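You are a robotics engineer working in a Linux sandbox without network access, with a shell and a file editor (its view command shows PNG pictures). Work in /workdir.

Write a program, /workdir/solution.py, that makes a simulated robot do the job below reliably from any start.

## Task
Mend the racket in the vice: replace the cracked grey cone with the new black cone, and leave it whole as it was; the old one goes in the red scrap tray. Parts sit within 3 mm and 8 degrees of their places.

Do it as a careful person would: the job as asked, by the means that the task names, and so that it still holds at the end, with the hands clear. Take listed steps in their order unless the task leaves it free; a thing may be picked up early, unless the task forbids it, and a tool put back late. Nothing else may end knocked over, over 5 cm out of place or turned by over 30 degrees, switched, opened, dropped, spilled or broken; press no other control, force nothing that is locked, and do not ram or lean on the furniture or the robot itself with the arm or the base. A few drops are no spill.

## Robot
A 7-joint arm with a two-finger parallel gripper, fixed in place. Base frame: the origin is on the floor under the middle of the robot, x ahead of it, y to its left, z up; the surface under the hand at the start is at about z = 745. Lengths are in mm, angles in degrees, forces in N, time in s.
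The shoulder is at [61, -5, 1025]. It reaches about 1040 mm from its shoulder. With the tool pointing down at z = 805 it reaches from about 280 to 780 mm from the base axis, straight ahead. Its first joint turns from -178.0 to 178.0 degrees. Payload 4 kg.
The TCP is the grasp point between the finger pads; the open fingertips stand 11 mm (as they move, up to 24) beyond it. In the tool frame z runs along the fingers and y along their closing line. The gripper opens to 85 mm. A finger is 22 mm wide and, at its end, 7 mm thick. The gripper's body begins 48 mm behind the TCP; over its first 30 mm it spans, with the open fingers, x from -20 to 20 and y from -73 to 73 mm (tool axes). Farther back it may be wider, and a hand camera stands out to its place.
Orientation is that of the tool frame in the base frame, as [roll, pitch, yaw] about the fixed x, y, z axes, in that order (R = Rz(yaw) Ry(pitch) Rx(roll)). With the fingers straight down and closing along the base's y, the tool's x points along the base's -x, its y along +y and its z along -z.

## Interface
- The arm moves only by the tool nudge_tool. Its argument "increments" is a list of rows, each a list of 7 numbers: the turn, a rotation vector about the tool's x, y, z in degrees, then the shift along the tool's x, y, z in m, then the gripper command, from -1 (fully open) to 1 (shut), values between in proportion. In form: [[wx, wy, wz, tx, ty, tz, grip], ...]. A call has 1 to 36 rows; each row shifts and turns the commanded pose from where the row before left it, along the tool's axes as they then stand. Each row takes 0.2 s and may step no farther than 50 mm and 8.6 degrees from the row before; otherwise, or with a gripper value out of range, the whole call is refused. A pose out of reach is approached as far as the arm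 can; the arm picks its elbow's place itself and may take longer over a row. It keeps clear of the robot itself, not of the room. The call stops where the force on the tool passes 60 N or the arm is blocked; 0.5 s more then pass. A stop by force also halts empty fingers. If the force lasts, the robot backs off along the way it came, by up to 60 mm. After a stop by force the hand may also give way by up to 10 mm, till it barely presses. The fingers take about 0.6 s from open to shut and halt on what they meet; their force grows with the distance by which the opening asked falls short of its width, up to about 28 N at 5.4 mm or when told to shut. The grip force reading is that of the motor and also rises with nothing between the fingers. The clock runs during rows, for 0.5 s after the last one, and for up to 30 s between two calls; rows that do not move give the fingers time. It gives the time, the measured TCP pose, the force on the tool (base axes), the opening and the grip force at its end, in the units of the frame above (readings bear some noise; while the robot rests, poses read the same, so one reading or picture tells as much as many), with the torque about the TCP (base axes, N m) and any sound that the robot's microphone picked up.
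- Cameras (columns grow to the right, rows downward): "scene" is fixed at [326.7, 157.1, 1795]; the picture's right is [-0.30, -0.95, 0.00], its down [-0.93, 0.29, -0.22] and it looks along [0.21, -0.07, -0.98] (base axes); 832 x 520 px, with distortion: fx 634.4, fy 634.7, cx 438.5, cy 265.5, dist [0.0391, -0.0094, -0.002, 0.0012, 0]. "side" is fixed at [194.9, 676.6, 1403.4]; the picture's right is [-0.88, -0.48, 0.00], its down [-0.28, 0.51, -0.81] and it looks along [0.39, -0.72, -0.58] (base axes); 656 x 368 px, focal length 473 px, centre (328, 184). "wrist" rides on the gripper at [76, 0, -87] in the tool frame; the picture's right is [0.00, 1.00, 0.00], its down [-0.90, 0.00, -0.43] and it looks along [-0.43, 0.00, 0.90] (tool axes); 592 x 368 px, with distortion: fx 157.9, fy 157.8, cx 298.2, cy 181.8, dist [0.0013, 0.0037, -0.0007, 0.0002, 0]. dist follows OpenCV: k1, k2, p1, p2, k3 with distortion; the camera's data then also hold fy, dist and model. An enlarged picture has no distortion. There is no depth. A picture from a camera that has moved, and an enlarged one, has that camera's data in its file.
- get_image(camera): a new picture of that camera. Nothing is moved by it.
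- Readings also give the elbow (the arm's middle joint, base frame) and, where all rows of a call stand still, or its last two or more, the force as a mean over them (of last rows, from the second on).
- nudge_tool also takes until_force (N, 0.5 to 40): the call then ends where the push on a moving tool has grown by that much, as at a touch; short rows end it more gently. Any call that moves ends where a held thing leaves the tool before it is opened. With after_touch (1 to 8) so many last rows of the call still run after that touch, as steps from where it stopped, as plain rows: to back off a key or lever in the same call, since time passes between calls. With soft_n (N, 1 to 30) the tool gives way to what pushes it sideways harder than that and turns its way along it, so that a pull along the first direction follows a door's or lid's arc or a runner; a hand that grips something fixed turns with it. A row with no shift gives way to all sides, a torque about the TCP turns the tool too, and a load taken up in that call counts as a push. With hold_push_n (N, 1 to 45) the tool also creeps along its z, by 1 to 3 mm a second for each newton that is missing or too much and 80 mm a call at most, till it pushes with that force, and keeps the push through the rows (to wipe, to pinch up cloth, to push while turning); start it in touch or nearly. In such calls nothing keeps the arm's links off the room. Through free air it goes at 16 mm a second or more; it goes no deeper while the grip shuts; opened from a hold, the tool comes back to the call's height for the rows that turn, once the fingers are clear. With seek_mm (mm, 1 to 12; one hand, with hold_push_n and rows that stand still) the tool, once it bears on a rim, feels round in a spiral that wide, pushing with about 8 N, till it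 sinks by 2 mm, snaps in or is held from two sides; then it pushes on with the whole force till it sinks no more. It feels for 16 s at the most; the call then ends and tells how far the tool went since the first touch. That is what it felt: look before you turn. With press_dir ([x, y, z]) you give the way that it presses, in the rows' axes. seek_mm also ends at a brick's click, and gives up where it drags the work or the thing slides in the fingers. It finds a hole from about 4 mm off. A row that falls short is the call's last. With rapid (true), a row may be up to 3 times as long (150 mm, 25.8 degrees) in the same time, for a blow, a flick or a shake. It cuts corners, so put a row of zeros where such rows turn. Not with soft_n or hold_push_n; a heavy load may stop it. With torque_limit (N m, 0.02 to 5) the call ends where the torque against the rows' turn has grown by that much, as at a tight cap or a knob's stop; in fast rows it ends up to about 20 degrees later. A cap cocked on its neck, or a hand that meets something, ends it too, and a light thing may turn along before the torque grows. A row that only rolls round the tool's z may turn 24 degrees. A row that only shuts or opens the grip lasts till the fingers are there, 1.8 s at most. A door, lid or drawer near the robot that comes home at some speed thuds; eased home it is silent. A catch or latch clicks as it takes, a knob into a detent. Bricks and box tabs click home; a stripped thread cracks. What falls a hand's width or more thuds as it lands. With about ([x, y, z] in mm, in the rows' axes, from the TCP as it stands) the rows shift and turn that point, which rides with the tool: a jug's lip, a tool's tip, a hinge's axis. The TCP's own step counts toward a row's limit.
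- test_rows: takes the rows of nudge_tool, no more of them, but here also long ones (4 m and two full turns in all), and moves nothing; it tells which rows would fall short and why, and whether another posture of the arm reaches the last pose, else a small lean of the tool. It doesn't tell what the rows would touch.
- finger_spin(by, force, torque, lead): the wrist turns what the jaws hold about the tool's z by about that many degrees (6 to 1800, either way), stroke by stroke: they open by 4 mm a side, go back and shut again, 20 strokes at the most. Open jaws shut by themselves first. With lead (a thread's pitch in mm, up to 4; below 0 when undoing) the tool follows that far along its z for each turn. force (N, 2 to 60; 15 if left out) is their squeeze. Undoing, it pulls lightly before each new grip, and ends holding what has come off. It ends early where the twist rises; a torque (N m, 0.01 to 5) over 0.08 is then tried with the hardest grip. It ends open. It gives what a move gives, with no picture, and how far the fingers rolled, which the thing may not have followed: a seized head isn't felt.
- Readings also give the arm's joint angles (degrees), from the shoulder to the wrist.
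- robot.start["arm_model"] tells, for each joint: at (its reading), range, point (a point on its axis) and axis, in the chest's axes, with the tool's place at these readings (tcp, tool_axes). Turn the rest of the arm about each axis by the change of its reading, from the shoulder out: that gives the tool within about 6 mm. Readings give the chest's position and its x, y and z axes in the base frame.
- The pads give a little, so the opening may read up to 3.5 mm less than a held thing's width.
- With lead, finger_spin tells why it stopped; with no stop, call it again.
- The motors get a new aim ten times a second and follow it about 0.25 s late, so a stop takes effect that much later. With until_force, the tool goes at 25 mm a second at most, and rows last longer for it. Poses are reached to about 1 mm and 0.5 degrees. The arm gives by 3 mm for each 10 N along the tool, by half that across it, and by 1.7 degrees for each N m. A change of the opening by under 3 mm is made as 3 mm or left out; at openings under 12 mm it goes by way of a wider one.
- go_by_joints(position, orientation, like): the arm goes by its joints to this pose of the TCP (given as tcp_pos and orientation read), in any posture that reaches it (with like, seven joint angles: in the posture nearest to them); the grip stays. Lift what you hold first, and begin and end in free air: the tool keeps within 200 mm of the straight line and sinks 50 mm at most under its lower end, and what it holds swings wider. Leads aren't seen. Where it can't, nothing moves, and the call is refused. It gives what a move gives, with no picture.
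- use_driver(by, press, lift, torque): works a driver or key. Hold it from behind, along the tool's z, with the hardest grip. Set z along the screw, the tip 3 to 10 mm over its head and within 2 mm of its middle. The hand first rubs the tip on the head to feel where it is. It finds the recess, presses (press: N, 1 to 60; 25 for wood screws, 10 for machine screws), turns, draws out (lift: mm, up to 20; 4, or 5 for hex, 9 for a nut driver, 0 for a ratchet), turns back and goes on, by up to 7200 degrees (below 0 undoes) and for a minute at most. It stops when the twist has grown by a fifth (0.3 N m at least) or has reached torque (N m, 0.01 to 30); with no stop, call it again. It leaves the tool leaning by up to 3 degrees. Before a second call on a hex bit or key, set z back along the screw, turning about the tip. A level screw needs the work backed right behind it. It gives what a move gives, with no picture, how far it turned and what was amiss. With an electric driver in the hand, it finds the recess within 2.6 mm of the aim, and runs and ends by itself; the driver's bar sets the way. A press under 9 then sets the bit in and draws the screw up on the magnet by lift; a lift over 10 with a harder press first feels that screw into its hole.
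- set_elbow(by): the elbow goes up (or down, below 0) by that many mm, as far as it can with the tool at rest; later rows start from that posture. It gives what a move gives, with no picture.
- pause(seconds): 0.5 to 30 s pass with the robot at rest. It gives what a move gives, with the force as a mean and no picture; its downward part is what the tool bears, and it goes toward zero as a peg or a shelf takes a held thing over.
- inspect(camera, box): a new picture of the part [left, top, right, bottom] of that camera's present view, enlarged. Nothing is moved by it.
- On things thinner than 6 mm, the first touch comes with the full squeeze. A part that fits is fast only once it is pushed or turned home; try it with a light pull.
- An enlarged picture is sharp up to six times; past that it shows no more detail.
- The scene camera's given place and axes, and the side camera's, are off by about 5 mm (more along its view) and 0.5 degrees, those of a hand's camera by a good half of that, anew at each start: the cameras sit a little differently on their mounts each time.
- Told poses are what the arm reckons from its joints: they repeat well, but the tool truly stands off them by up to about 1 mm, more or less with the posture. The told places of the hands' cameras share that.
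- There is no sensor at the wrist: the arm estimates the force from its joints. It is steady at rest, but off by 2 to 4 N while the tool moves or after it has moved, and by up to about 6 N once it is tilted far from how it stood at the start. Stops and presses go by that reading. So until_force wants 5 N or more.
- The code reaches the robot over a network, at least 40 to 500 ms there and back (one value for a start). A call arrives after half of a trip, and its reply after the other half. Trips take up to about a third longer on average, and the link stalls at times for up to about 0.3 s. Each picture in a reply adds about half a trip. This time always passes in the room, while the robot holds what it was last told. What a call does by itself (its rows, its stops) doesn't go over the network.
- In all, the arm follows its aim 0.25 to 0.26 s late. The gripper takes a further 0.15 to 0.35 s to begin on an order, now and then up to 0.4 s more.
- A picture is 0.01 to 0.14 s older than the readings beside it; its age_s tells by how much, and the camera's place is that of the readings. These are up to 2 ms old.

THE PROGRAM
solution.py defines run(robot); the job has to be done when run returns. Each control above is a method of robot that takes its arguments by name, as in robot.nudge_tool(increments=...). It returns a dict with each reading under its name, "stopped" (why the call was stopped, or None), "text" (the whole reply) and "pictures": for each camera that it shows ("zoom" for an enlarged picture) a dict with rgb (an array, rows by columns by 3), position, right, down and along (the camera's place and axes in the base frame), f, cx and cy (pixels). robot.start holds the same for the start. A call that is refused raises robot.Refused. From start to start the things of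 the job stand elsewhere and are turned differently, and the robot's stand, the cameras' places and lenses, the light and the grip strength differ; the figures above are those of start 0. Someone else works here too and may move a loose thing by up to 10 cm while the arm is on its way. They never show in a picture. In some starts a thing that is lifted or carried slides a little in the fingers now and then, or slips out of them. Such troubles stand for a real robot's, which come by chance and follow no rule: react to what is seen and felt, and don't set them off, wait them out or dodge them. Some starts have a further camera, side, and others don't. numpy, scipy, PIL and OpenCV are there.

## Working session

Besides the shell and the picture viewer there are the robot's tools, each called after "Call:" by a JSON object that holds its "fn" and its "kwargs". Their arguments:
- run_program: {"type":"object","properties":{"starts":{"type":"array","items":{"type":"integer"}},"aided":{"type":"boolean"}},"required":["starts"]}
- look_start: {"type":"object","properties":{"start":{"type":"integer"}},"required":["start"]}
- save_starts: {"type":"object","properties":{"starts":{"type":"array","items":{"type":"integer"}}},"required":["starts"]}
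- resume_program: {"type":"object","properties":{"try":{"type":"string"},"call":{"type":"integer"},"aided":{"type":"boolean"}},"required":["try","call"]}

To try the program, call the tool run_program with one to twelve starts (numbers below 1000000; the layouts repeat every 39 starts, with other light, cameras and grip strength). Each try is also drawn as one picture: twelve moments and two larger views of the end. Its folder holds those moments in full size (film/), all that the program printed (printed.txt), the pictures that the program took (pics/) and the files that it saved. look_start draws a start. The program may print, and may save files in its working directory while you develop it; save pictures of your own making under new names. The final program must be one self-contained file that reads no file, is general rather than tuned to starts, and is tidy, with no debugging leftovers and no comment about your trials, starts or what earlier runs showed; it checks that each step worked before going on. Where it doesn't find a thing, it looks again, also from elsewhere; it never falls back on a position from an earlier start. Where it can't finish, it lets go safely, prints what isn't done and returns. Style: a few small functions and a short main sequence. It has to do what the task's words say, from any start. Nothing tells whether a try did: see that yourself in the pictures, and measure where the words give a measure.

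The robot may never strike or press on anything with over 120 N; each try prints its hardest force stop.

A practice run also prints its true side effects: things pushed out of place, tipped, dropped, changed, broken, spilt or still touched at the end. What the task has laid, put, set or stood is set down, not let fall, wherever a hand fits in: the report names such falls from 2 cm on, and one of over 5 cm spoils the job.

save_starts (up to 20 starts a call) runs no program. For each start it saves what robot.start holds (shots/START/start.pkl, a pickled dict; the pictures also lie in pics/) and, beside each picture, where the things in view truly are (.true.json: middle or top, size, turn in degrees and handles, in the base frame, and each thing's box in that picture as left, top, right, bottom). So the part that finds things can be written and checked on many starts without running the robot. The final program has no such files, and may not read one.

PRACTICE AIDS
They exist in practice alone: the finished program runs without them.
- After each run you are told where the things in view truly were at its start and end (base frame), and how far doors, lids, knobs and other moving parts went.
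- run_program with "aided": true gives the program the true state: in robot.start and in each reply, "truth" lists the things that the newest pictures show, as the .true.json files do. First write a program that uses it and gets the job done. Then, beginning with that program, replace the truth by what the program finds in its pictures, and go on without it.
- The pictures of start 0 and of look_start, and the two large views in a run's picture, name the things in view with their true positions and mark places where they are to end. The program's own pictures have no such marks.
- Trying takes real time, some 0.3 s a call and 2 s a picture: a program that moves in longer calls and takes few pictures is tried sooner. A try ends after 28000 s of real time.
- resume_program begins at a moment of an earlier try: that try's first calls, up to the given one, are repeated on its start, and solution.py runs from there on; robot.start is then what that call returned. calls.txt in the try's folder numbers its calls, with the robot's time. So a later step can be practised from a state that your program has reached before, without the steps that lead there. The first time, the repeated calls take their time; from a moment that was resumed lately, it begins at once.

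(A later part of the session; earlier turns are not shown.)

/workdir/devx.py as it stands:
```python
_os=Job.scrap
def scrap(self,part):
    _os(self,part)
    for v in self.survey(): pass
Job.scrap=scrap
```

Call:
{"fn": "run_program", "kwargs": {"starts": [40,43,48,49,50,54,58,59,63,69,70,72]}}

```text
start 40: the program ran to its end; ended at 455 s after 218 calls; force stops 0; side effects: none; picture: runs/010_start40/film.png
truly, at the start (base frame, mm): new black cone middle [443.0, 80.0, 758.0], turned 50.0 degrees; blue collar middle [646.0, 162.0, 804.0], turned -90.0 degrees; orange racket handle middle [646.0, 235.0, 804.0], turned 90.0 degrees; balance ring middle [646.0, 305.0, 804.0], turned -90.0 degrees; white butt cap middle [646.0, 321.0, 805.0], turned -90.0 degrees; cracked grey cone middle [646.0, 133.0, 804.0], turned -90.0 degrees; red scrap tray top [604.0, 185.0, 749.0], turned -146.0 degrees; red scrap tray middle [604.0, 185.0, 759.0], turned -146.0 degrees
truly, at the end (base frame, mm): new black cone middle [646.0, 133.0, 804.0], turned -180.0 degrees; blue collar middle [646.0, 162.0, 804.0], turned 180.0 degrees; orange racket handle middle [646.0, 234.0, 804.0], turned -180.0 degrees; balance ring middle [646.0, 304.0, 804.0], turned -180.0 degrees; white butt cap middle [646.0, 321.0, 805.0], turned -1.0 degrees; cracked grey cone middle [594.0, 187.0, 761.0], turned -18.0 degrees; red scrap tray top [604.0, 185.0, 749.0], turned -146.0 degrees; red scrap tray middle [604.0, 185.0, 759.0], turned -146.0 degrees; handle leaflet middle [890.0, 294.0, 878.0], turned -83.0 degrees
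The racket is mended and the cracked cone is in the tray.

start 43: the program ran to its end; ended at 429 s after 239 calls; force stops 0; side effects: none; picture: runs/010_start43/film.png
truly, at the start (base frame, mm): new black cone middle [358.0, 44.0, 758.0], turned 76.0 degrees; blue collar middle [596.0, 212.0, 804.0], turned -90.0 degrees; orange racket handle middle [596.0, 284.0, 804.0], turned 90.0 degrees; balance ring middle [596.0, 354.0, 804.0], turned -90.0 degrees; white butt cap middle [596.0, 371.0, 805.0], turned -90.0 degrees; cracked grey cone middle [596.0, 183.0, 804.0], turned -90.0 degrees; red scrap tray top [596.0, 442.0, 749.0], turned 154.0 degrees; red scrap tray middle [596.0, 442.0, 759.0], turned 154.0 degrees
truly, at the end (base frame, mm): new black cone middle [596.0, 182.0, 805.0], turned -4.0 degrees; blue collar middle [596.0, 212.0, 804.0], turned -180.0 degrees; orange racket handle middle [596.0, 284.0, 804.0], turned 0.0 degrees; balance ring middle [596.0, 354.0, 804.0], turned 0.0 degrees; white butt cap middle [596.0, 371.0, 805.0], turned -179.0 degrees; cracked grey cone middle [590.0, 446.0, 761.0], turned 72.0 degrees; red scrap tray top [596.0, 442.0, 749.0], turned 154.0 degrees; red scrap tray middle [596.0, 442.0, 759.0], turned 154.0 degrees; handle leaflet middle [821.0, 326.0, 878.0], turned -95.0 degrees
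The racket is mended and the cracked cone is in the tray.

start 48: the program ran to its end; ended at 382 s after 230 calls; force stops 0; side effects: none; picture: runs/010_start48/film.png
truly, at the start (base frame, mm): new black cone middle [589.0, 57.0, 758.0], turned 101.0 degrees; blue collar middle [646.0, 112.0, 804.0], turned -90.0 degrees; orange racket handle middle [646.0, 185.0, 804.0], turned 90.0 degrees; balance ring middle [646.0, 255.0, 804.0], turned -90.0 degrees; white butt cap middle [646.0, 271.0, 805.0], turned -90.0 degrees; cracked grey cone middle [646.0, 83.0, 804.0], turned -90.0 degrees; red scrap tray top [621.0, 202.0, 749.0], turned -154.0 degrees; red scrap tray middle [621.0, 202.0, 759.0], turned -154.0 degrees
truly, at the end (base frame, mm): new black cone middle [646.0, 83.0, 804.0], turned 180.0 degrees; blue collar middle [646.0, 112.0, 804.0], turned -180.0 degrees; orange racket handle middle [646.0, 184.0, 804.0], turned -180.0 degrees; balance ring middle [646.0, 254.0, 804.0], turned -180.0 degrees; white butt cap middle [646.0, 271.0, 805.0], turned 0.0 degrees; cracked grey cone middle [598.0, 196.0, 761.0], turned -18.0 degrees; red scrap tray top [621.0, 202.0, 749.0], turned -154.0 degrees; red scrap tray middle [621.0, 202.0, 759.0], turned -154.0 degrees; handle leaflet middle [916.0, 45.0, 878.0], turned -91.0 degrees
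The racket is mended and the cracked cone is in the tray.

start 49: the program ran to its end; ended at 432 s after 228 calls; force stops 0; side effects: none; picture: runs/010_start49/film.png
truly, at the start (base frame, mm): new black cone middle [363.0, 47.0, 758.0], turned 116.0 degrees; blue collar middle [596.0, 162.0, 804.0], turned -90.0 degrees; orange racket handle middle [596.0, 235.0, 804.0], turned 90.0 degrees; balance ring middle [596.0, 305.0, 804.0], turned -90.0 degrees; white butt cap middle [596.0, 321.0, 805.0], turned -90.0 degrees; cracked grey cone middle [596.0, 133.0, 804.0], turned -90.0 degrees; red scrap tray top [674.0, 195.0, 749.0], turned -69.0 degrees
truly, at the end (base frame, mm): new black cone middle [596.0, 133.0, 804.0], turned -180.0 degrees; blue collar middle [596.0, 162.0, 804.0], turned 0.0 degrees; orange racket handle middle [596.0, 234.0, 804.0], turned 0.0 degrees; balance ring middle [596.0, 304.0, 804.0], turned 0.0 degrees; white butt cap middle [596.0, 321.0, 805.0], turned -1.0 degrees; cracked grey cone middle [667.0, 191.0, 761.0], turned -18.0 degrees; red scrap tray top [674.0, 195.0, 749.0], turned -69.0 degrees; red scrap tray middle [674.0, 195.0, 759.0], turned -69.0 degrees; handle leaflet middle [865.0, 111.0, 878.0], turned -88.0 degrees
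The racket is mended and the cracked cone is in the tray.

start 50: the program ran to its end; ended at 389 s after 218 calls; force stops 0; side effects: none; picture: runs/010_start50/film.png
truly, at the start (base frame, mm): new black cone middle [546.0, -43.0, 758.0], turned 57.0 degrees; blue collar middle [696.0, 12.0, 804.0], turned -90.0 degrees; orange racket handle middle [696.0, 85.0, 804.0], turned 90.0 degrees; balance ring middle [696.0, 155.0, 804.0], turned -90.0 degrees; white butt cap middle [696.0, 171.0, 805.0], turned -90.0 degrees; cracked grey cone middle [696.0, -17.0, 804.0], turned -90.0 degrees; red scrap tray top [678.0, 133.0, 749.0], turned 68.0 degrees
truly, at the end (base frame, mm): new black cone middle [696.0, -17.0, 804.0], turned 0.0 degrees; blue collar middle [696.0, 12.0, 804.0], turned -180.0 degrees; orange racket handle middle [696.0, 84.0, 804.0], turned -180.0 degrees; balance ring middle [696.0, 154.0, 804.0], turned 0.0 degrees; white butt cap middle [696.0, 171.0, 805.0], turned -175.0 degrees; cracked grey cone middle [657.0, 123.0, 761.0], turned -18.0 degrees; red scrap tray top [678.0, 133.0, 749.0], turned 68.0 degrees; red scrap tray middle [678.0, 133.0, 759.0], turned 68.0 degrees; handle leaflet middle [873.0, 125.0, 878.0], turned -87.0 degrees
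The racket is mended and the cracked cone is in the tray.

start 54: the program ran to its end; ended at 383 s after 232 calls; force stops 0; side effects: none; picture: runs/010_start54/film.png
truly, at the start (base frame, mm): new black cone middle [616.0, -196.0, 758.0], turned 93.0 degrees; blue collar middle [696.0, 12.0, 804.0], turned -90.0 degrees; orange racket handle middle [696.0, 85.0, 804.0], turned 90.0 degrees; balance ring middle [696.0, 155.0, 804.0], turned -90.0 degrees; white butt cap middle [696.0, 171.0, 805.0], turned -90.0 degrees; cracked grey cone middle [696.0, -17.0, 804.0], turned -90.0 degrees; red scrap tray top [535.0, 10.0, 749.0], turned -169.0 degrees; red scrap tray middle [535.0, 10.0, 759.0], turned -169.0 degrees
truly, at the end (base frame, mm): new black cone middle [696.0, -17.0, 804.0], turned -180.0 degrees; blue collar middle [696.0, 12.0, 804.0], turned -180.0 degrees; orange racket handle middle [696.0, 84.0, 804.0], turned 0.0 degrees; balance ring middle [696.0, 154.0, 804.0], turned -180.0 degrees; white butt cap middle [696.0, 171.0, 805.0], turned -2.0 degrees; cracked grey cone middle [535.0, 7.0, 761.0], turned 90.0 degrees; red scrap tray top [535.0, 10.0, 749.0], turned -169.0 degrees; handle leaflet middle [934.0, 103.0, 878.0], turned -100.0 degrees; red scrap tray middle [535.0, 10.0, 759.0], turned -169.0 degrees
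The racket is mended and the cracked cone is in the tray.

start 58: the program ran to its end; ended at 352 s after 216 calls; force stops 0; side effects: none; picture: runs/010_start58/film.png
truly, at the start (base frame, mm): new black cone middle [444.0, 46.0, 758.0], turned 60.0 degrees; blue collar middle [696.0, 162.0, 804.0], turned -90.0 degrees; orange racket handle middle [696.0, 235.0, 804.0], turned 90.0 degrees; balance ring middle [696.0, 305.0, 804.0], turned -90.0 degrees; white butt cap middle [696.0, 321.0, 805.0], turned -90.0 degrees; cracked grey cone middle [696.0, 133.0, 804.0], turned -90.0 degrees; red scrap tray top [583.0, 165.0, 749.0], turned -176.0 degrees; red scrap tray middle [583.0, 165.0, 759.0], turned -176.0 degrees
truly, at the end (base frame, mm): new black cone middle [696.0, 133.0, 804.0], turned -180.0 degrees; blue collar middle [696.0, 162.0, 805.0], turned -180.0 degrees; orange racket handle middle [696.0, 234.0, 804.0], turned 0.0 degrees; balance ring middle [696.0, 304.0, 804.0], turned 0.0 degrees; white butt cap middle [696.0, 321.0, 805.0], turned -3.0 degrees; cracked grey cone middle [585.0, 167.0, 761.0], turned 90.0 degrees; red scrap tray top [583.0, 165.0, 749.0], turned -176.0 degrees; red scrap tray middle [583.0, 165.0, 759.0], turned -176.0 degrees; handle leaflet middle [915.0, 145.0, 878.0], turned -97.0 degrees
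The racket is mended and the cracked cone is in the tray.

start 59: the program ran to its end; ended at 440 s after 221 calls; force stops 0; side effects: none; picture: runs/010_start59/film.png
truly, at the start (base frame, mm): new black cone middle [400.0, -108.0, 758.0], turned 87.0 degrees; blue collar middle [596.0, 62.0, 804.0], turned -90.0 degrees; orange racket handle middle [596.0, 135.0, 804.0], turned 90.0 degrees; balance ring middle [596.0, 205.0, 804.0], turned -90.0 degrees; white butt cap middle [596.0, 221.0, 805.0], turned -90.0 degrees; cracked grey cone middle [596.0, 33.0, 804.0], turned -90.0 degrees; red scrap tray top [665.0, 133.0, 749.0], turned -111.0 degrees; red scrap tray middle [665.0, 133.0, 759.0], turned -111.0 degrees
truly, at the end (base frame, mm): new black cone middle [596.0, 33.0, 805.0], turned -179.0 degrees; blue collar middle [596.0, 62.0, 804.0], turned 0.0 degrees; orange racket handle middle [596.0, 134.0, 804.0], turned 0.0 degrees; balance ring middle [596.0, 204.0, 804.0], turned 0.0 degrees; white butt cap middle [596.0, 221.0, 805.0], turned 0.0 degrees; cracked grey cone middle [665.0, 133.0, 761.0], turned -18.0 degrees; red scrap tray top [665.0, 133.0, 749.0], turned -111.0 degrees; red scrap tray middle [665.0, 133.0, 759.0], turned -111.0 degrees; handle leaflet middle [867.0, 195.0, 878.0], turned -93.0 degrees
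The racket is mended and the cracked cone is in the tray.

start 63: the program ran to its end; ended at 423 s after 216 calls; force stops 0; side effects: none; picture: runs/010_start63/film.png
truly, at the start (base frame, mm): new black cone middle [494.0, 110.0, 758.0], turned 122.0 degrees; blue collar middle [646.0, 162.0, 804.0], turned -90.0 degrees; orange racket handle middle [646.0, 235.0, 804.0], turned 90.0 degrees; balance ring middle [646.0, 305.0, 804.0], turned -90.0 degrees; white butt cap middle [646.0, 321.0, 805.0], turned -90.0 degrees; cracked grey cone middle [646.0, 133.0, 804.0], turned -90.0 degrees; red scrap tray top [712.0, 156.0, 749.0], turned -77.0 degrees
truly, at the end (base frame, mm): new black cone middle [646.0, 133.0, 804.0], turned -180.0 degrees; blue collar middle [646.0, 162.0, 804.0], turned 0.0 degrees; orange racket handle middle [646.0, 234.0, 804.0], turned -180.0 degrees; balance ring middle [646.0, 304.0, 804.0], turned 0.0 degrees; white butt cap middle [646.0, 321.0, 805.0], turned 0.0 degrees; cracked grey cone middle [707.0, 146.0, 761.0], turned 36.0 degrees; red scrap tray top [712.0, 156.0, 749.0], turned -77.0 degrees; red scrap tray middle [712.0, 156.0, 759.0], turned -77.0 degrees; handle leaflet middle [909.0, 160.0, 878.0], turned -87.0 degrees
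The racket is mended and the cracked cone is in the tray.

start 69: the program ran to its end; ended at 294 s after 181 calls; force stops 0; side effects: none; picture: runs/010_start69/film.png
truly, at the start (base frame, mm): new black cone middle [526.0, 104.0, 758.0], turned 65.0 degrees; blue collar middle [646.0, 212.0, 804.0], turned -90.0 degrees; orange racket handle middle [646.0, 285.0, 804.0], turned 90.0 degrees; balance ring middle [646.0, 355.0, 804.0], turned -90.0 degrees; white butt cap middle [646.0, 371.0, 805.0], turned -90.0 degrees; cracked grey cone middle [646.0, 183.0, 804.0], turned -90.0 degrees; red scrap tray top [641.0, 384.0, 749.0], turned 127.0 degrees
truly, at the end (base frame, mm): new black cone middle [526.0, 104.0, 758.0], turned 65.0 degrees; blue collar middle [545.0, 563.0, 758.0], turned 114.0 degrees; orange racket handle middle [476.0, 424.0, 757.0], turned -177.0 degrees; balance ring middle [546.0, 495.0, 757.0], turned -152.0 degrees; white butt cap middle [511.0, 320.0, 760.0], turned -90.0 degrees; cracked grey cone middle [406.0, 284.0, 758.0], turned 90.0 degrees; red scrap tray top [641.0, 384.0, 749.0], turned 127.0 degrees; red scrap tray middle [641.0, 384.0, 759.0], turned 127.0 degrees
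scrap: the cracked cone met something on its way down
scrap: the cracked cone met something on its way down
scrap: the cracked cone met something on its way down
scrap: the cracked cone met something on its way down
scrap: the cracked cone met something on its way down
Stopped: the cracked cone met something on its way down. Not done: scrap cracked cone, mount new cone, mount collar, mount handle, mount balance ring, mount butt cap, inspect

start 70: the program ran to its end; ended at 410 s after 245 calls; force stops 0; side effects: none; picture: runs/010_start70/film.png
truly, at the start (base frame, mm): new black cone middle [546.0, -237.0, 758.0], turned 52.0 degrees; blue collar middle [696.0, -138.0, 804.0], turned -90.0 degrees; orange racket handle middle [696.0, -66.0, 804.0], turned 90.0 degrees; balance ring middle [696.0, 4.0, 804.0], turned -90.0 degrees; white butt cap middle [696.0, 21.0, 805.0], turned -90.0 degrees; cracked grey cone middle [696.0, -167.0, 804.0], turned -90.0 degrees; red scrap tray top [714.0, -124.0, 749.0], turned -127.0 degrees; red scrap tray middle [714.0, -124.0, 759.0], turned -127.0 degrees
truly, at the end (base frame, mm): new black cone middle [696.0, -168.0, 804.0], turned -180.0 degrees; blue collar middle [696.0, -138.0, 804.0], turned 180.0 degrees; orange racket handle middle [696.0, -66.0, 804.0], turned -180.0 degrees; balance ring middle [696.0, 4.0, 804.0], turned -180.0 degrees; white butt cap middle [696.0, 21.0, 805.0], turned -179.0 degrees; cracked grey cone middle [731.0, -129.0, 761.0], turned -180.0 degrees; red scrap tray top [714.0, -124.0, 749.0], turned -127.0 degrees; red scrap tray middle [714.0, -124.0, 759.0], turned -127.0 degrees; handle leaflet middle [980.0, -14.0, 878.0], turned -91.0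 degrees
scrap: the cracked cone met something on its way down
inspect: the handle is not seen in its place
The racket is mended and the cracked cone is in the tray.

start 72: the program ran to its end; ended at 452 s after 246 calls; force stops 0; side effects: none; picture: runs/010_start72/film.png
truly, at the start (base frame, mm): new black cone middle [622.0, -57.0, 758.0], turned 103.0 degrees; blue collar middle [696.0, 12.0, 804.0], turned -90.0 degrees; orange racket handle middle [696.0, 85.0, 804.0], turned 90.0 degrees; balance ring middle [696.0, 155.0, 804.0], turned -90.0 degrees; white butt cap middle [696.0, 171.0, 805.0], turned -90.0 degrees; cracked grey cone middle [696.0, -17.0, 804.0], turned -90.0 degrees; red scrap tray top [719.0, 210.0, 749.0], turned -175.0 degrees; red scrap tray middle [719.0, 210.0, 759.0], turned -175.0 degrees
truly, at the end (base frame, mm): new black cone middle [696.0, -17.0, 804.0], turned 0.0 degrees; blue collar middle [696.0, 12.0, 804.0], turned 0.0 degrees; orange racket handle middle [696.0, 84.0, 804.0], turned 0.0 degrees; balance ring middle [696.0, 154.0, 804.0], turned 0.0 degrees; white butt cap middle [696.0, 171.0, 805.0], turned -178.0 degrees; cracked grey cone middle [719.0, 202.0, 761.0], turned 54.0 degrees; red scrap tray top [719.0, 210.0, 749.0], turned -175.0 degrees; red scrap tray middle [719.0, 210.0, 759.0], turned -175.0 degrees; handle leaflet middle [940.0, 166.0, 878.0], turned -95.0 degrees
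scrap: the cracked cone met something on its way down
The racket is mended and the cracked cone is in the tray.
```

```bash
cd /workdir; ls; wc -l core.py dev.py devx.py; cat core.py
```

```text
ba.pkl
ba.py
ba2.py
core.py
dev.py
devx.py
lib0.py
lib1.py
main1.py
mont.py
o0.txt
o1.txt
off1.py
off2.py
off3.py
pics
runs
shots
solution.py
start0
t1.py
t2.py
t3.py
t4.py
tab.py
v
vis.py
  887 core.py
   72 dev.py
    5 devx.py
  964 total
"""Mend the racket: strip the grip off its shaft, scrap the cracked cone, rebuild with the new one.

Poses are 4 x 4 matrices, lengths are in mm. A part's frame lies in the middle of its front face
(the one toward the racket's head), with x along its bore and z through a flat. The shaft's frame
is that of a seated cone. Things are found by fitting their edges to the hand camera's pictures.
"""
from collections import namedtuple
from itertools import product

import cv2
import numpy as np
from numpy.linalg import inv, norm
from scipy.optimize import differential_evolution
from scipy.spatial.transform import Rotation

TABLE = 745.0
SHAFT_HEIGHT = 59.5
TIP = 213.5
SHOULDER = np.array([61.0, -5.0, 1025.0])
UPPER_ARM, FOREARM, HAND_LENGTH = 421.0, 314.0, 309.5
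TRAY_LENGTH, TRAY_WIDTH, TRAY_RIM, TRAY_FLOOR = 120.0, 95.0, 28.0, 4.0
LOOKOUTS = [(540, 100, 180), (520, -130, 180), (500, 300, 180), (460, -50, 90), (460, 250, 270)]
SPREAD = 16.0
STANDOFF = 12.0
GOOD_FIT = 0.22
TRIES = 5


class Mishap(Exception):
    """A step did not work."""


# ---------------------------------------------------------------- geometry

def shift(x=0.0, y=0.0, z=0.0):
    pose = np.eye(4)
    pose[:3, 3] = x, y, z
    return pose


def turn(order, *degrees):
    pose = np.eye(4)
    pose[:3, :3] = Rotation.from_euler(order, [degrees], degrees=True).as_matrix()[0]
    return pose


def apply(pose, points):
    return points @ np.swapaxes(pose[..., :3, :3], -1, -2) + pose[..., None, :3, 3]


def origin(pose):
    return pose[:3, 3]


def bearing(vector):
    return np.degrees(np.arctan2(vector[1], vector[0]))


def pointing_down(place, heading, tilt=15):
    """Tool pose whose camera looks toward heading, the fingers leaning that way by tilt."""
    return shift(*place) @ turn('ZY', heading, 180 - tilt)


def coordinates(tool):
    """Place, yaw, pitch and roll of the tool, with the yaw that the wrist can take."""
    yaw, pitch, roll = Rotation.from_matrix((tool @ turn('X', 180))[:3, :3]).as_euler('ZYX', degrees=True)
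    arm = bearing(origin(tool) - SHOULDER)
    return np.r_[origin(tool), arm + (yaw - arm + 180) % 360 - 180, pitch, roll]


def tool_at(x, y, z, yaw, pitch, roll):
    return shift(x, y, z) @ turn('ZYX', yaw, pitch, roll + 180)


def apart(one, other):
    """Distance of two tool poses, a degree counting as a millimetre."""
    return norm(coordinates(one) - coordinates(other))


def between(start, goal, step):
    a, b = coordinates(start), coordinates(goal)
    count = int(max(norm((b - a)[:3]) / step, norm((b - a)[3:]) / 7)) + 1
    return [tool_at(*values) for values in np.linspace(a, b, count + 1)]


def reachable(tool):
    """Whether elbow and wrist stay within their ranges at this pose."""
    wrist = origin(tool) - HAND_LENGTH * tool[:3, 2] - SHOULDER
    span = norm(wrist)
    if tool[2, 2] > -0.65 or not 300 < span < UPPER_ARM + FOREARM - 8:
        return False
    bend = np.arccos((span ** 2 + FOREARM ** 2 - UPPER_ARM ** 2) / (2 * span * FOREARM))
    forearm = turn('ZY', bearing(wrist), np.degrees(bend - np.arcsin(wrist[2] / span)))[:3, 0]
    twist = coordinates(tool)[3] - bearing(origin(tool) - SHOULDER)
    return forearm @ tool[:3, 2] > np.cos(np.radians(110)) and abs(twist) < 160


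def box_points(box, gap=6.0):
    """Points on the faces of a box that is given as its x, y and z ranges."""
    ticks = [np.linspace(low, high, int(abs(high - low) / gap) + 2) for low, high in box]
    points = np.stack(np.meshgrid(*ticks), axis=-1).reshape(-1, 3)
    return points[(points[..., None] == np.array(box)).any(axis=(1, 2))]


# ---------------------------------------------------------------- shapes

def outline(edges, gap=2.0):
    """Points along edges (start, end, normals of the two faces), with directions and normals."""
    rows = []
    for start, end, *normals in edges:
        way = np.subtract(end, start)
        count = max(1, round(norm(way) / gap))
        rows += [[start + way * (k + 0.5) / count, way / norm(way), *normals] for k in range(count)]
    return np.array(rows, np.float32).transpose(1, 0, 2)


def octagon_edges(profile, bores):
    """Edges of an eight-sided part; profile lists (x, width across flats), bores the open ends."""
    def corner(i, k):
        angle, radius = (k + 0.5) * np.pi / 4, profile[i][1] / 2 / np.cos(np.pi / 8)
        return profile[i][0], radius * np.cos(angle), radius * np.sin(angle)

    def facet(i, k):
        if not 0 <= i < len(profile) - 1:
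            return np.sign(i), 0, 0
        run, rise = np.subtract(profile[i + 1], profile[i]) * (1, 0.5)
        return -rise, run * np.cos(k * np.pi / 4), run * np.sin(k * np.pi / 4)

    edges = []
    for i, k in product(range(len(profile)), range(8)):
        edges.append((corner(i, k - 1), corner(i, k), facet(i - 1, k), facet(i, k)))
        if i + 1 < len(profile) and profile[i + 1][0] - profile[i][0] > 3:
            edges.append((corner(i, k), corner(i + 1, k), facet(i, k), facet(i, k + 1)))
    for x in bores:
        rim = [(x, 5 * np.cos(a), 5 * np.sin(a)) for a in np.linspace(0, 2 * np.pi, 17)]
        face = (1 if x else -1, 0, 0)
        edges += [(a, b, face, face) for a, b in zip(rim, rim[1:])]
    return edges


def tray_outline():
    up, edges = (0, 0, 1), []
    for inset in (0, 3):
        x, y = TRAY_LENGTH / 2 - inset, TRAY_WIDTH / 2 - inset
        for s in (-1, 1):
            edges += [((8 - x, s * y, TRAY_RIM), (x - 8, s * y, TRAY_RIM), up, up),
                      ((s * x, 8 - y, TRAY_RIM), (s * x, y - 8, TRAY_RIM), up, up)]
    return outline(edges, 3.0)


def finger_outline():
    """Edges of the fully open finger pads, in the tool's frame."""
    pad = [((9.6, 43.4, 9.5), (9.6, 49.3, 9.5)), ((7.6, 41.9, 9.5), (-6.6, 41.9, 9.5)),
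           ((-9.6, 41.9, 6.5), (-9.6, 41.9, -26.3)), ((9.6, 50, 8.5), (9.6, 50, 2.5)),
           ((-9.6, 42.2, -27.3), (-9.6, 43.9, -27.3))]
    back = (0, 0, -1)
    return outline([(np.multiply(a, (1, s, 1)), np.multiply(b, (1, s, 1)), back, back)
                    for a, b in pad for s in (-1, 1)], 1.0)


def finger_reach(opening):
    """How far the fingertips stand beyond the TCP."""
    return np.sqrt(57.5 ** 2 - (opening / 2 - 5.5) ** 2) - 33.5


def hand_points(opening):
    """Points on the fingers, the gripper's body and its camera, in the tool's frame."""
    tip, inner = finger_reach(opening), opening / 2
    points = [box_points(box, 12) for box in ([(-20, 20), (-73, 73), (-78, -48)],
                                              [(-68, 100), (-22, 22), (-130, -80)],
                                              [(-40, 40), (-45, 45), (-150, -78)])]
    for box in ([(-11, 11), (inner, inner + 8.5), (tip - 38, tip)],
                [(-15, 15), (inner, inner + 34), (-48, tip - 38)]):
        points += [box_points(box), box_points(box) * (1, -1, 1)]
    return np.vstack(points)


Grip = namedtuple('Grip', 'tool width')


class Part:
    """A part of the racket's grip: its shape, its seat on the shaft and the ways to hold it."""

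    def __init__(self, name, profile, seat, hold, blind=False):
        self.name, self.profile, self.seat = name, profile, seat
        self.length, self.width = profile[-1][0], max(width for _, width in profile)
        half, middle = self.width / 2, self.length / 2
        self.box = [(0, self.length), (-half, half), (-half, half)]
        self.middle = shift(middle)
        self.outline = outline(octagon_edges(profile, [0] if blind else [0, self.length]))
        self.lying = shift(-middle, 0, half)
        self.rests = [turn('Z', heading) @ self.lying for heading in range(0, 360, 10)]
        self.grip = self.pinch(hold, 0, 15)
        self.grips = [self.pinch(hold, heading, tilt) for tilt in (15, 0, -15) for heading in (0, 180)]
        if self.length < 60:
            self.rests += [turn('ZY', heading, 90) @ shift(-self.length) for heading in range(0, 45, 15)]
            self.rests += [turn('ZY', heading, -90) for heading in range(0, 45, 15)]
            self.grips += [self.pinch(middle, heading, tilt) for tilt in (0, 15, -15) for heading in (90, -90)]
            self.grips += [self.pinch(self.length - 9.1, 0, 45), self.pinch(self.length - 9.1, 180, -45),
                           self.pinch(9.1, 180, 45), self.pinch(9.1, 0, -45)]

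    def pinch(self, x, heading, tilt):
        """Grip with the fingertips at x, as deep as they go without touching the table."""
        width = self.length if heading % 180 else self.width
        depth = self.width / 2 - 1.3 - 11 * abs(np.sin(np.radians(tilt)))
        return Grip(pointing_down((x, 0, -depth), heading, tilt) @ shift(z=-finger_reach(width)), width)


CONE_PROFILE = [(0, 12.8), (20.2, 25), (45, 25)]
OLD_CONE = Part('cracked cone', CONE_PROFILE, seat=0, hold=36)
NEW_CONE = Part('new cone', CONE_PROFILE, seat=0, hold=36)
COLLAR = Part('collar', [(0, 26), (0.5, 27), (13.5, 27), (14, 26)], seat=45, hold=15.5)
HANDLE = Part('handle', [(0, 23.4), (0.8, 25), (129.3, 25), (130, 23.6)], seat=59, hold=45)
RING = Part('balance ring', [(0, 23), (0.5, 24), (9.5, 24), (10, 23)], seat=189.3, hold=16.5)
CAP = Part('butt cap', [(0, 28.2), (0.9, 30), (20.2, 30), (22, 26.4)], seat=199.5, hold=15, blind=True)
GRIP_PARTS = [COLLAR, HANDLE, RING, CAP]

# Shaft, ferrule, vice and racket head as boxes in the shaft's frame.
FIXTURE = [[(-70, TIP), (-4, 4), (-4, 4)], [(-12, 0), (-6, 6), (-6, 6)],
           [(-510, -48), (-52, 52), (-60, -43)], [(-510, -68), (-36, 36), (-60, 14)],
           [(-485, -195), (-102, 102), (-9, 9)]]


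def racket_outline():
    """The outer edges of the assembled grip, in the shaft's frame."""
    pieces = []
    for part in [OLD_CONE] + GRIP_PARTS:
        edges = part.outline[:, norm(part.outline[0, :, 1:], axis=1) > 5.5]
        edges[0, :, 0] += part.seat
        pieces.append(edges[:, ::2] if part is HANDLE else edges)
    return np.concatenate(pieces, axis=1)


RACKET_OUTLINE, TRAY_OUTLINE, FINGER_OUTLINE = racket_outline(), tray_outline(), finger_outline()
TRAY_RESTS = [turn('Z', heading) for heading in range(0, 180, 5)]
TRAY_WALLS = [[(s * 57 - 3, s * 57 + 3), (-47.5, 47.5), (0, TRAY_RIM)] for s in (-1, 1)]
TRAY_WALLS += [[(-60, 60), (s * 44.5 - 3, s * 44.5 + 3), (0, TRAY_RIM)] for s in (-1, 1)]


# ---------------------------------------------------------------- seeing

class View:
    """A picture with its camera and its field of edges. Pixels are complex numbers."""

    def __init__(self, picture, eye_error=np.zeros(3)):
        self.pose = shift(*picture['position'])
        self.pose[:3, :3] = np.c_[picture['right'], picture['down'], picture['along']]
        self.pose = self.pose @ shift(*eye_error)
        self.focal, self.centre = float(picture['f']), complex(picture['cx'], picture['cy'])
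        self.rgb = cv2.GaussianBlur(picture['rgb'].astype(np.float32), (0, 0), 1.0)
        # Squaring doubles an edge's angle, so that it does not matter which side is the brighter.
        field = -((cv2.Sobel(self.rgb, -1, 1, 0) + 1j * cv2.Sobel(self.rgb, -1, 0, 1)) ** 2).sum(axis=2)
        power = np.abs(field) + 1e-6
        # Only the crests of narrow edges count: shadows make wide ones.
        crest = (power / cv2.dilate(power, np.ones((5, 5)))) ** 2
        narrow = cv2.morphologyEx(power, cv2.MORPH_TOPHAT, np.ones((7, 7))) / power
        field *= crest * narrow ** 2 / (power + 12 * np.median(power))
        self.field = np.dstack([field.real, field.imag]).astype(np.float32)
        self.open = np.ones(power.shape, np.uint8)

    def hide(self, things):
        """Leave out of account what these boxes cover."""
        for pose, box in things:
            pixels = self.project(box_points(np.add(box, (-2, 2)), 500), pose)
            cv2.fillConvexPoly(self.open, cv2.convexHull(np.int32(np.c_[pixels.real, pixels.imag])), 0)
        return self

    def project(self, points, poses=np.eye(4)):
        seen = apply(np.float32(inv(self.pose) @ poses), np.float32(points))
        return self.centre + (seen[..., 0] + 1j * seen[..., 1]) * (self.focal / np.maximum(seen[..., 2], 1))

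    def edges(self, blurs):
        blurred = [cv2.GaussianBlur(self.field, (0, 0), b) * np.hypot(1, 1.15 * b) for b in blurs]
        return np.mean(blurred, axis=0, dtype=np.float32) * self.open[..., None]

    def agreement(self, edges, model, poses):
        """For each pose, how well the model's visible edges lie on the picture's."""
        points, ways, *normals = model
        pixels = self.project(points, poses)
        way = self.project(points + ways, poses) - pixels + 1e-4
        found = sample(edges, pixels).view(np.complex64)[..., 0]
        eye = np.float32(inv(poses) @ self.pose)[:, :3, 3]
        facing = np.any([eye @ normal.T > (points * normal).sum(axis=1) for normal in normals], axis=0)
        counted = np.maximum((facing & (found != 0)).sum(axis=1), 0.6 * facing.sum(axis=1))
        return ((found * way.conj() / way).real * facing).sum(axis=1) / counted

    def colours(self):
        """Masks of what is orange, blue and red, judged against the table's colour."""
        tint = self.rgb / np.median(self.rgb[:len(self.rgb) // 2], axis=(0, 1))
        r, g, b = np.moveaxis(tint / (tint.sum(axis=2, keepdims=True) + 0.2), 2, 0)
        masks = dict(orange=(r - b > 0.24) & (g - b > 0.08), blue=b - r > 0.13,
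                     red=(r - g > 0.14) & (g - b < 0.05))
        return {name: mask.astype(np.float32) for name, mask in masks.items()}

    def blobs(self, mask, height):
        """Places at that height of the mask's patches within the arm's reach, with their areas."""
        _, _, stats, pixels = cv2.connectedComponentsWithStats(mask.astype(np.uint8))
        found = []
        for (u, v), count in zip(pixels[1:], stats[1:, cv2.CC_STAT_AREA]):
            ray = self.pose[:3, :3] @ [u - self.centre.real, v - self.centre.imag, self.focal]
            scale = (height - self.pose[2, 3]) / min(ray[2], -1)
            place = origin(self.pose) + ray * scale
            if place[0] > 150 and norm(place - SHOULDER) < 1000:
                found.append((place, count * scale ** 2 * self.focal / abs(ray[2])))
        return sorted(found, key=lambda blob: -blob[1])


def sample(image, pixels):
    return cv2.remap(image, np.float32(pixels.real), np.float32(pixels.imag), cv2.INTER_LINEAR)


def fit(views, model, pivot, span, local=np.eye(4), blurs=(3, 1)):
    """Best pose, and its score, of a model that stands at local in the frame pivot.

    span tells how far the pivot may shift along and turn about its own axes.
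    """
    span = np.array(span, float)
    free = span > 0
    fields = [view.edges(blurs) for view in views]

    def poses(values):
        steps = np.zeros((values.shape[1], 6))
        steps[:, free] = values.T
< truncated lines 356-599 >
...ds = self.arm.aim, goal
        for height in max(end[2, 3] for end in ends) + np.arange(0, 200, 15):
            raised = [shift(z=height - end[2, 3]) @ end for end in ends]
            sweep = np.vstack([apply(pose, body) for pose in between(*raised, 20)])
            if sweep[:, 2].min() > TABLE + 38 and self.bench.room(sweep, self.held) > 8:
                break
        for waypoint in raised + [goal]:
            if apart(waypoint, self.arm.aim) > 1.5 and not (self.move(waypoint) or self.move(waypoint, 10)):
                raise Mishap('the arm could not go where it should')

    def hover(self, place, heading):
        """Take the camera over a place, if it can so that it looks toward heading."""
        inward = (SHOULDER - place) * (1, 1, 0) / norm((SHOULDER - place)[:2])
        poses = [pointing_down(place + inward * back + (0, 0, height), way) @ shift(-10)
                 for way in (heading, self.bench.heading(), 150) for back in (0, 40, 80, 130) for height in (85, 120)]
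        body = hand_points(self.arm.opening)
        pose, room = roomiest(filter(reachable, poses), lambda pose: self.bench.room(apply(pose, body), self.held), 15)
        if room < 5:
            raise Mishap('a thing lies where the camera cannot get')
        self.travel(pose)

    # Finding

    def survey(self):
        """Pictures of the table from one high place after another."""
        for x, y, heading in LOOKOUTS:
            self.travel(pointing_down((x, y, TABLE + 335), heading, 0))
            yield self.arm.look()

    def calibrate(self):
        """Learn where the camera truly sits from a picture of the open fingers over bare table."""
        for x, y in ((60, 130), (120, 200), (0, 200)):
            self.travel(pointing_down(origin(self.bench.along(TIP + x, y, 150)), self.bench.heading(), 0))
            view = self.arm.look(origin(self.arm.tool), 55)
            fingers, score = fit([view], FINGER_OUTLINE, self.arm.tool, [10, 10, 12, 0, 0, 1.2])
            if score > 2 * GOOD_FIT:
                self.arm.eye_error += view.pose[:3, :3].T @ origin(self.arm.tool - fingers)
                return
        raise Mishap('the fingers could not be made out in the picture')

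    def view_racket(self):
        views = []
        for x, y in ((60, 0), (140, 50), (TIP, 0)):
            self.travel(pointing_down(origin(self.bench.along(x + 10, y, 90)), self.bench.heading()))
            views.append(self.arm.look(origin(self.bench.along(x - 20)), 75))
        return views

    def find_racket(self):
        self.arm.set_jaws(85)
        self.arm.swing(pointing_down((*LOOKOUTS[0][:2], TABLE + 335), LOOKOUTS[0][2], 0))
        for view in self.survey():
            guess = guess_shaft(view)
            if guess is None:
                continue
            self.believe_shaft(guess)
            self.calibrate()
            views = self.view_racket()
            shaft, score = fit(views, RACKET_OUTLINE, guess @ shift(130), [20, 15, 6, 0, 0, 8], shift(-130), (6, 3, 1))
            shaft, score = fit(views, RACKET_OUTLINE, shaft @ shift(130), [8, 2, 4, 0, 0, 1.5], shift(-130), (2, 1))
            if score > GOOD_FIT:
                self.seated = {OLD_CONE, *GRIP_PARTS}
                return self.believe_shaft(shaft)
        raise Mishap('the racket was not found')

    def believe_shaft(self, shaft):
        self.bench.shaft = shaft
        self.bench.where = {part: shaft @ shift(part.seat) for part in [OLD_CONE] + GRIP_PARTS}

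    def see_tray(self, place):
        """Fit the tray's rim around the red patch that is nearest to a place."""
        view = self.arm.look(place, 170)
        patches = [spot for spot, area in view.blobs(view.colours()['red'], TABLE + 15) if area > 800]
        if not patches:
            return False
        spot = min(patches, key=lambda spot: norm(spot - place))
        tray, score = fit_resting(view, TRAY_OUTLINE, TRAY_RESTS, np.r_[spot[:2], TABLE], 40)
        if score > GOOD_FIT:
            self.bench.tray = tray
        return score > GOOD_FIT

    def find_tray(self):
        for view in self.survey():
            if any(self.see_tray(place) for place, area in view.blobs(view.colours()['red'], TABLE + 15)[:2]):
                return
        raise Mishap('the scrap tray was not found')

    def check_tray(self):
        """Look at the tray from close by, since it may have been moved."""
        self.hover(origin(self.bench.tray) + (0, 0, 40), self.bench.heading())
        if not self.see_tray(origin(self.bench.tray)):
            self.find_tray()

    def see_part(self, part, place):
        """Best fit of a part that rests near a place, and its score."""
        view = self.arm.look(place, 50 + part.length / 2).hide(self.bench.things(part))
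        pose, score = fit_resting(view, part.outline, part.rests, self.bench.ground(place), 18 + part.length / 6)
        flipped = pose @ shift(part.length) @ turn('Z', 180)
        if part in self.bench.where and part.profile is not CONE_PROFILE:
            pose = max(pose, flipped, key=lambda either: either[:3, 0] @ self.bench.where[part][:3, 0])
        return pose, score

    def see_on_shaft(self, part):
        x = origin(inv(self.bench.shaft) @ self.bench.where[part])[0]
        view = self.arm.look(self.bench.middle(part), 50 + part.length / 2)
        return fit([view], part.outline, self.bench.along(max(x, part.seat)), [12, 1.5, 1.5, 0, 0, 0])

    def confirm(self, part):
        """Look closely where the part is believed to be; whether it is there or near by."""
        if self.bench.on_shaft(part):
            self.hover(self.bench.middle(part), self.bench.heading())
            pose, score = self.see_on_shaft(part)
            if score > GOOD_FIT:
                self.bench.where[part] = pose
                return True
        place = self.bench.ground(self.bench.middle(part)) + (0, 0, part.width / 2)
        self.hover(place, bearing(self.bench.where[part][:3, 0]))
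        pose, score = self.see_part(part, place)
        if score > GOOD_FIT:
            self.bench.where[part] = pose
        return score > GOOD_FIT

    def locate(self, part):
        if part in self.seated or part in self.bench.where and self.confirm(part):
            return
        for view in self.survey():
            view.open[int(self.arm.pixel(origin(self.arm.tool @ shift(12, 0, 26)))[0].imag):] = 0
            sightings = [self.see_part(part, place) for place in self.bench.strays(view, part)[:8]]
            pose, score = max(sightings, key=lambda found: found[1], default=(None, 0))
            if score > GOOD_FIT:
                self.bench.where[part] = pose
                if self.confirm(part):
                    return
        raise Mishap(f'the {part.name} was not found')

    # Handling

    def pick(self, part, pose, grip):
        tool = pose @ grip.tool
        self.arm.set_jaws(grip.width + SPREAD)
        self.travel(shift(z=45) @ tool)
        self.move(tool, 6, until_force=12)
        if norm(origin(self.arm.tool - tool)) > 5:
            raise Mishap(f'something is in the way of the {part.name}')
        self.seated.discard(part)
        self.arm.set_jaws(0)
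        if abs(self.arm.opening - grip.width) > 3:
            raise Mishap(f'the fingers missed the {part.name}')
        self.held, self.grip = part, grip

    def release(self):
        self.arm.set_jaws(min(self.arm.opening + SPREAD, 85))
        self.held = None
        self.move(shift(z=45) @ self.arm.aim, 15)

    def measure_grip(self):
        """See how the held part sits in the fingers, as it may have slid."""
        part, tool = self.held, self.arm.tool
        pivot = tool @ shift(z=12)
        local = inv(pivot) @ tool @ inv(self.grip.tool)
        view = self.arm.look(origin(pivot @ local @ shift(5)), 42)
        pose, score = fit([view], part.outline, pivot, [10, 1.2, 10, 0, 14, 0], local, (2, 1))
        if score > GOOD_FIT * 0.8:
            self.grip = self.grip._replace(tool=inv(pose) @ tool)
            self.bench.where[part] = pose
        return score > GOOD_FIT * 0.8

    def draw_off(self, part):
        """Take a part off the shaft; where it comes off tells exactly where the shaft's tip is."""
        pose = self.bench.where[part]
        self.pick(part, pose, part.grip)
        if part is CAP:
            self.place(pose @ shift(10), 1)
        elif origin(inv(self.bench.shaft) @ pose)[0] < TIP - 8:
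            self.place(self.bench.along(TIP - 8), 10)
        at_tip = self.arm.tool
        if not self.place(self.bench.along(TIP + STANDOFF), 6):
            raise Mishap(f'the {part.name} would not come off')
        if self.measure_grip():
            self.exits.append(origin(inv(self.bench.shaft) @ at_tip @ inv(self.grip.tool))[1:])

    def take(self, part, spots):
        """Get a part into the hand, by a grip with which it can be laid on one of the spots."""
        if self.bench.on_shaft(part):
            return self.draw_off(part)

        def room(grip):
            here = self.bench.best_roll(part, grip)[1]
            return min(here, self.bench.best_spot(part, grip, spots, 5)[1]) if here > -10 else here

        grip, gap = roomiest(part.grips, room, 5)
        if gap < -10:
            raise Mishap(f'the {part.name} lies where the hand cannot take it')
        self.pick(part, self.bench.best_roll(part, grip)[0], grip)

    def lay(self, spots, enough):
        """Set the held part down on the best of the spots, and let go."""
        part = self.held
        spot, room = self.bench.best_spot(part, self.grip, spots, enough)
        if room < 0:
            raise Mishap(f'there is no room to lay the {part.name} down')
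        self.travel(shift(z=45) @ spot @ self.grip.tool)
        self.place(shift(z=-1) @ spot, 4, until_force=8)
        if self.bench.where[part][2, 3] > spot[2, 3] + 12:
            raise Mishap(f'the {part.name} met something on its way down')
        self.bench.where[part] = spot
        self.release()

    def enter(self):
        """Get the held part's bore over the shaft's tip, feeling around it if need be."""
        tip = self.bench.shaft @ shift(TIP, *np.median(self.exits or [(0, 0)], axis=0))
        self.travel(tip @ shift(STANDOFF + 10) @ self.grip.tool)
        self.place(tip @ shift(STANDOFF), 5)
        for y, z in ((0, 0), (0, 0), (0, 2.5), (0, -2.5), (2.5, 0), (-2.5, 0)):
            self.measure_grip()
            self.place(tip @ shift(STANDOFF - 5, y, z), 3)
            self.place(tip @ shift(-16, y, z), 2, until_force=18)
            if origin(inv(tip) @ self.bench.where[self.held])[0] < -6:
                return tip @ shift(-TIP, y, z)
            self.place(tip @ shift(STANDOFF, y, z), 5)
        raise Mishap(f'the {self.held.name} would not go onto the shaft')

    def push_home(self, line):
        """Slide the held part along a line till it bears on its seat; the cap has to snap in."""
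        part = self.held
        if part is not CAP:
            self.place(line @ shift(part.seat + 8), 6, until_force=15)
        for force in ((30, 40, 40) if part is CAP else (8, 12, 16)):
            self.place(line @ shift(part.seat - force), 2, until_force=force)
            short = origin(inv(line) @ self.bench.where[part])[0] - part.seat
            if self.arm.snapped if part is CAP else short < 2.5:
                return
        raise Mishap(f'the {part.name} would not go home')

    def let_go(self):
        """Leave what is held on the shaft or on the table, and take the hand up."""
        if self.held and not self.bench.on_shaft(self.held):
            for skipped in range(0, 30, 10):
                try:
                    return self.lay(self.bench.table_spots(self.held)[skipped:], 25)
                except Mishap:
                    if not self.held:
                        break
        self.release()

    # Steps

    def park(self, part):
        self.locate(part)
        if self.bench.on_shaft(part):
            self.draw_off(part)
            self.lay(self.bench.table_spots(part), 25)
            self.locate(part)

    def scrap(self, part):
        self.locate(part)
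        if self.bench.on_shaft(part) or not self.bench.in_tray(self.bench.middle(part)):
            self.take(part, self.bench.tray_spots(part)[::3])
            self.check_tray()
            self.lay(self.bench.tray_spots(part), 12)
            self.check_tray()
            self.locate(part)
        if not self.bench.in_tray(self.bench.middle(part)):
            raise Mishap(f'the {part.name} is not in the tray')

    def mount(self, part):
        self.arm.snapped = False
        self.locate(part)
        if self.bench.on_shaft(part):
            self.pick(part, self.bench.where[part], part.grip)
            line = self.bench.shaft
        else:
            if self.bench.best_roll(part, part.grip)[1] < 4:
                self.take(part, self.bench.table_spots(part))
                self.lay(self.bench.table_spots(part), 25)
                self.locate(part)
            pose, room = self.bench.best_roll(part, part.grip)
            if room < 0:
                raise Mishap(f'the {part.name} lies awkwardly')
            self.pick(part, pose, part.grip)
            line = self.enter()
        self.push_home(line)
        self.release()
        self.bench.where[part] = self.bench.along(part.seat)
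        self.seated.add(part)

    def inspect(self):
        """See that every part sits in its place."""
        views = self.view_racket()
        for part in [NEW_CONE] + GRIP_PARTS:
            near = min(views, key=lambda view: norm(origin(view.pose - self.bench.along(part.seat - 90))))
            pose, score = fit([near], part.outline, self.bench.along(part.seat), [5, 1.5, 1.5, 0, 0, 0])
            if score < GOOD_FIT / 2 or abs(origin(inv(self.bench.shaft) @ pose)[0] - part.seat) > 3:
                raise Mishap(f'the {part.name} is not seen in its place')

    def persist(self, step, *parts):
        """Do a step, and do it again from a fresh look where it goes wrong."""
        for tries_left in reversed(range(TRIES)):
            try:
                return step(*parts)
            except Mishap as mishap:
                print(f'{step.__name__}: {mishap}')
                self.let_go()
                if not tries_left:
                    raise


def run(robot):
    job = Job(robot)
    steps = [(job.find_racket,), (job.find_tray,), (job.locate, NEW_CONE)]
    steps += [(job.park, part) for part in reversed(GRIP_PARTS)]
    steps += [(job.scrap, OLD_CONE)]
    steps += [(job.mount, part) for part in [NEW_CONE] + GRIP_PARTS]
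    steps += [(job.inspect,)]
    try:
        while steps:
            job.persist(*steps[0])
            steps.pop(0)
        print('The racket is mended and the cracked cone is in the tray.')
    except (Mishap, robot.Refused) as reason:
        print(f'Stopped: {reason}. Not done:',
              ', '.join(' '.join([step.__name__] + [part.name for part in parts]) for step, *parts in steps))
```

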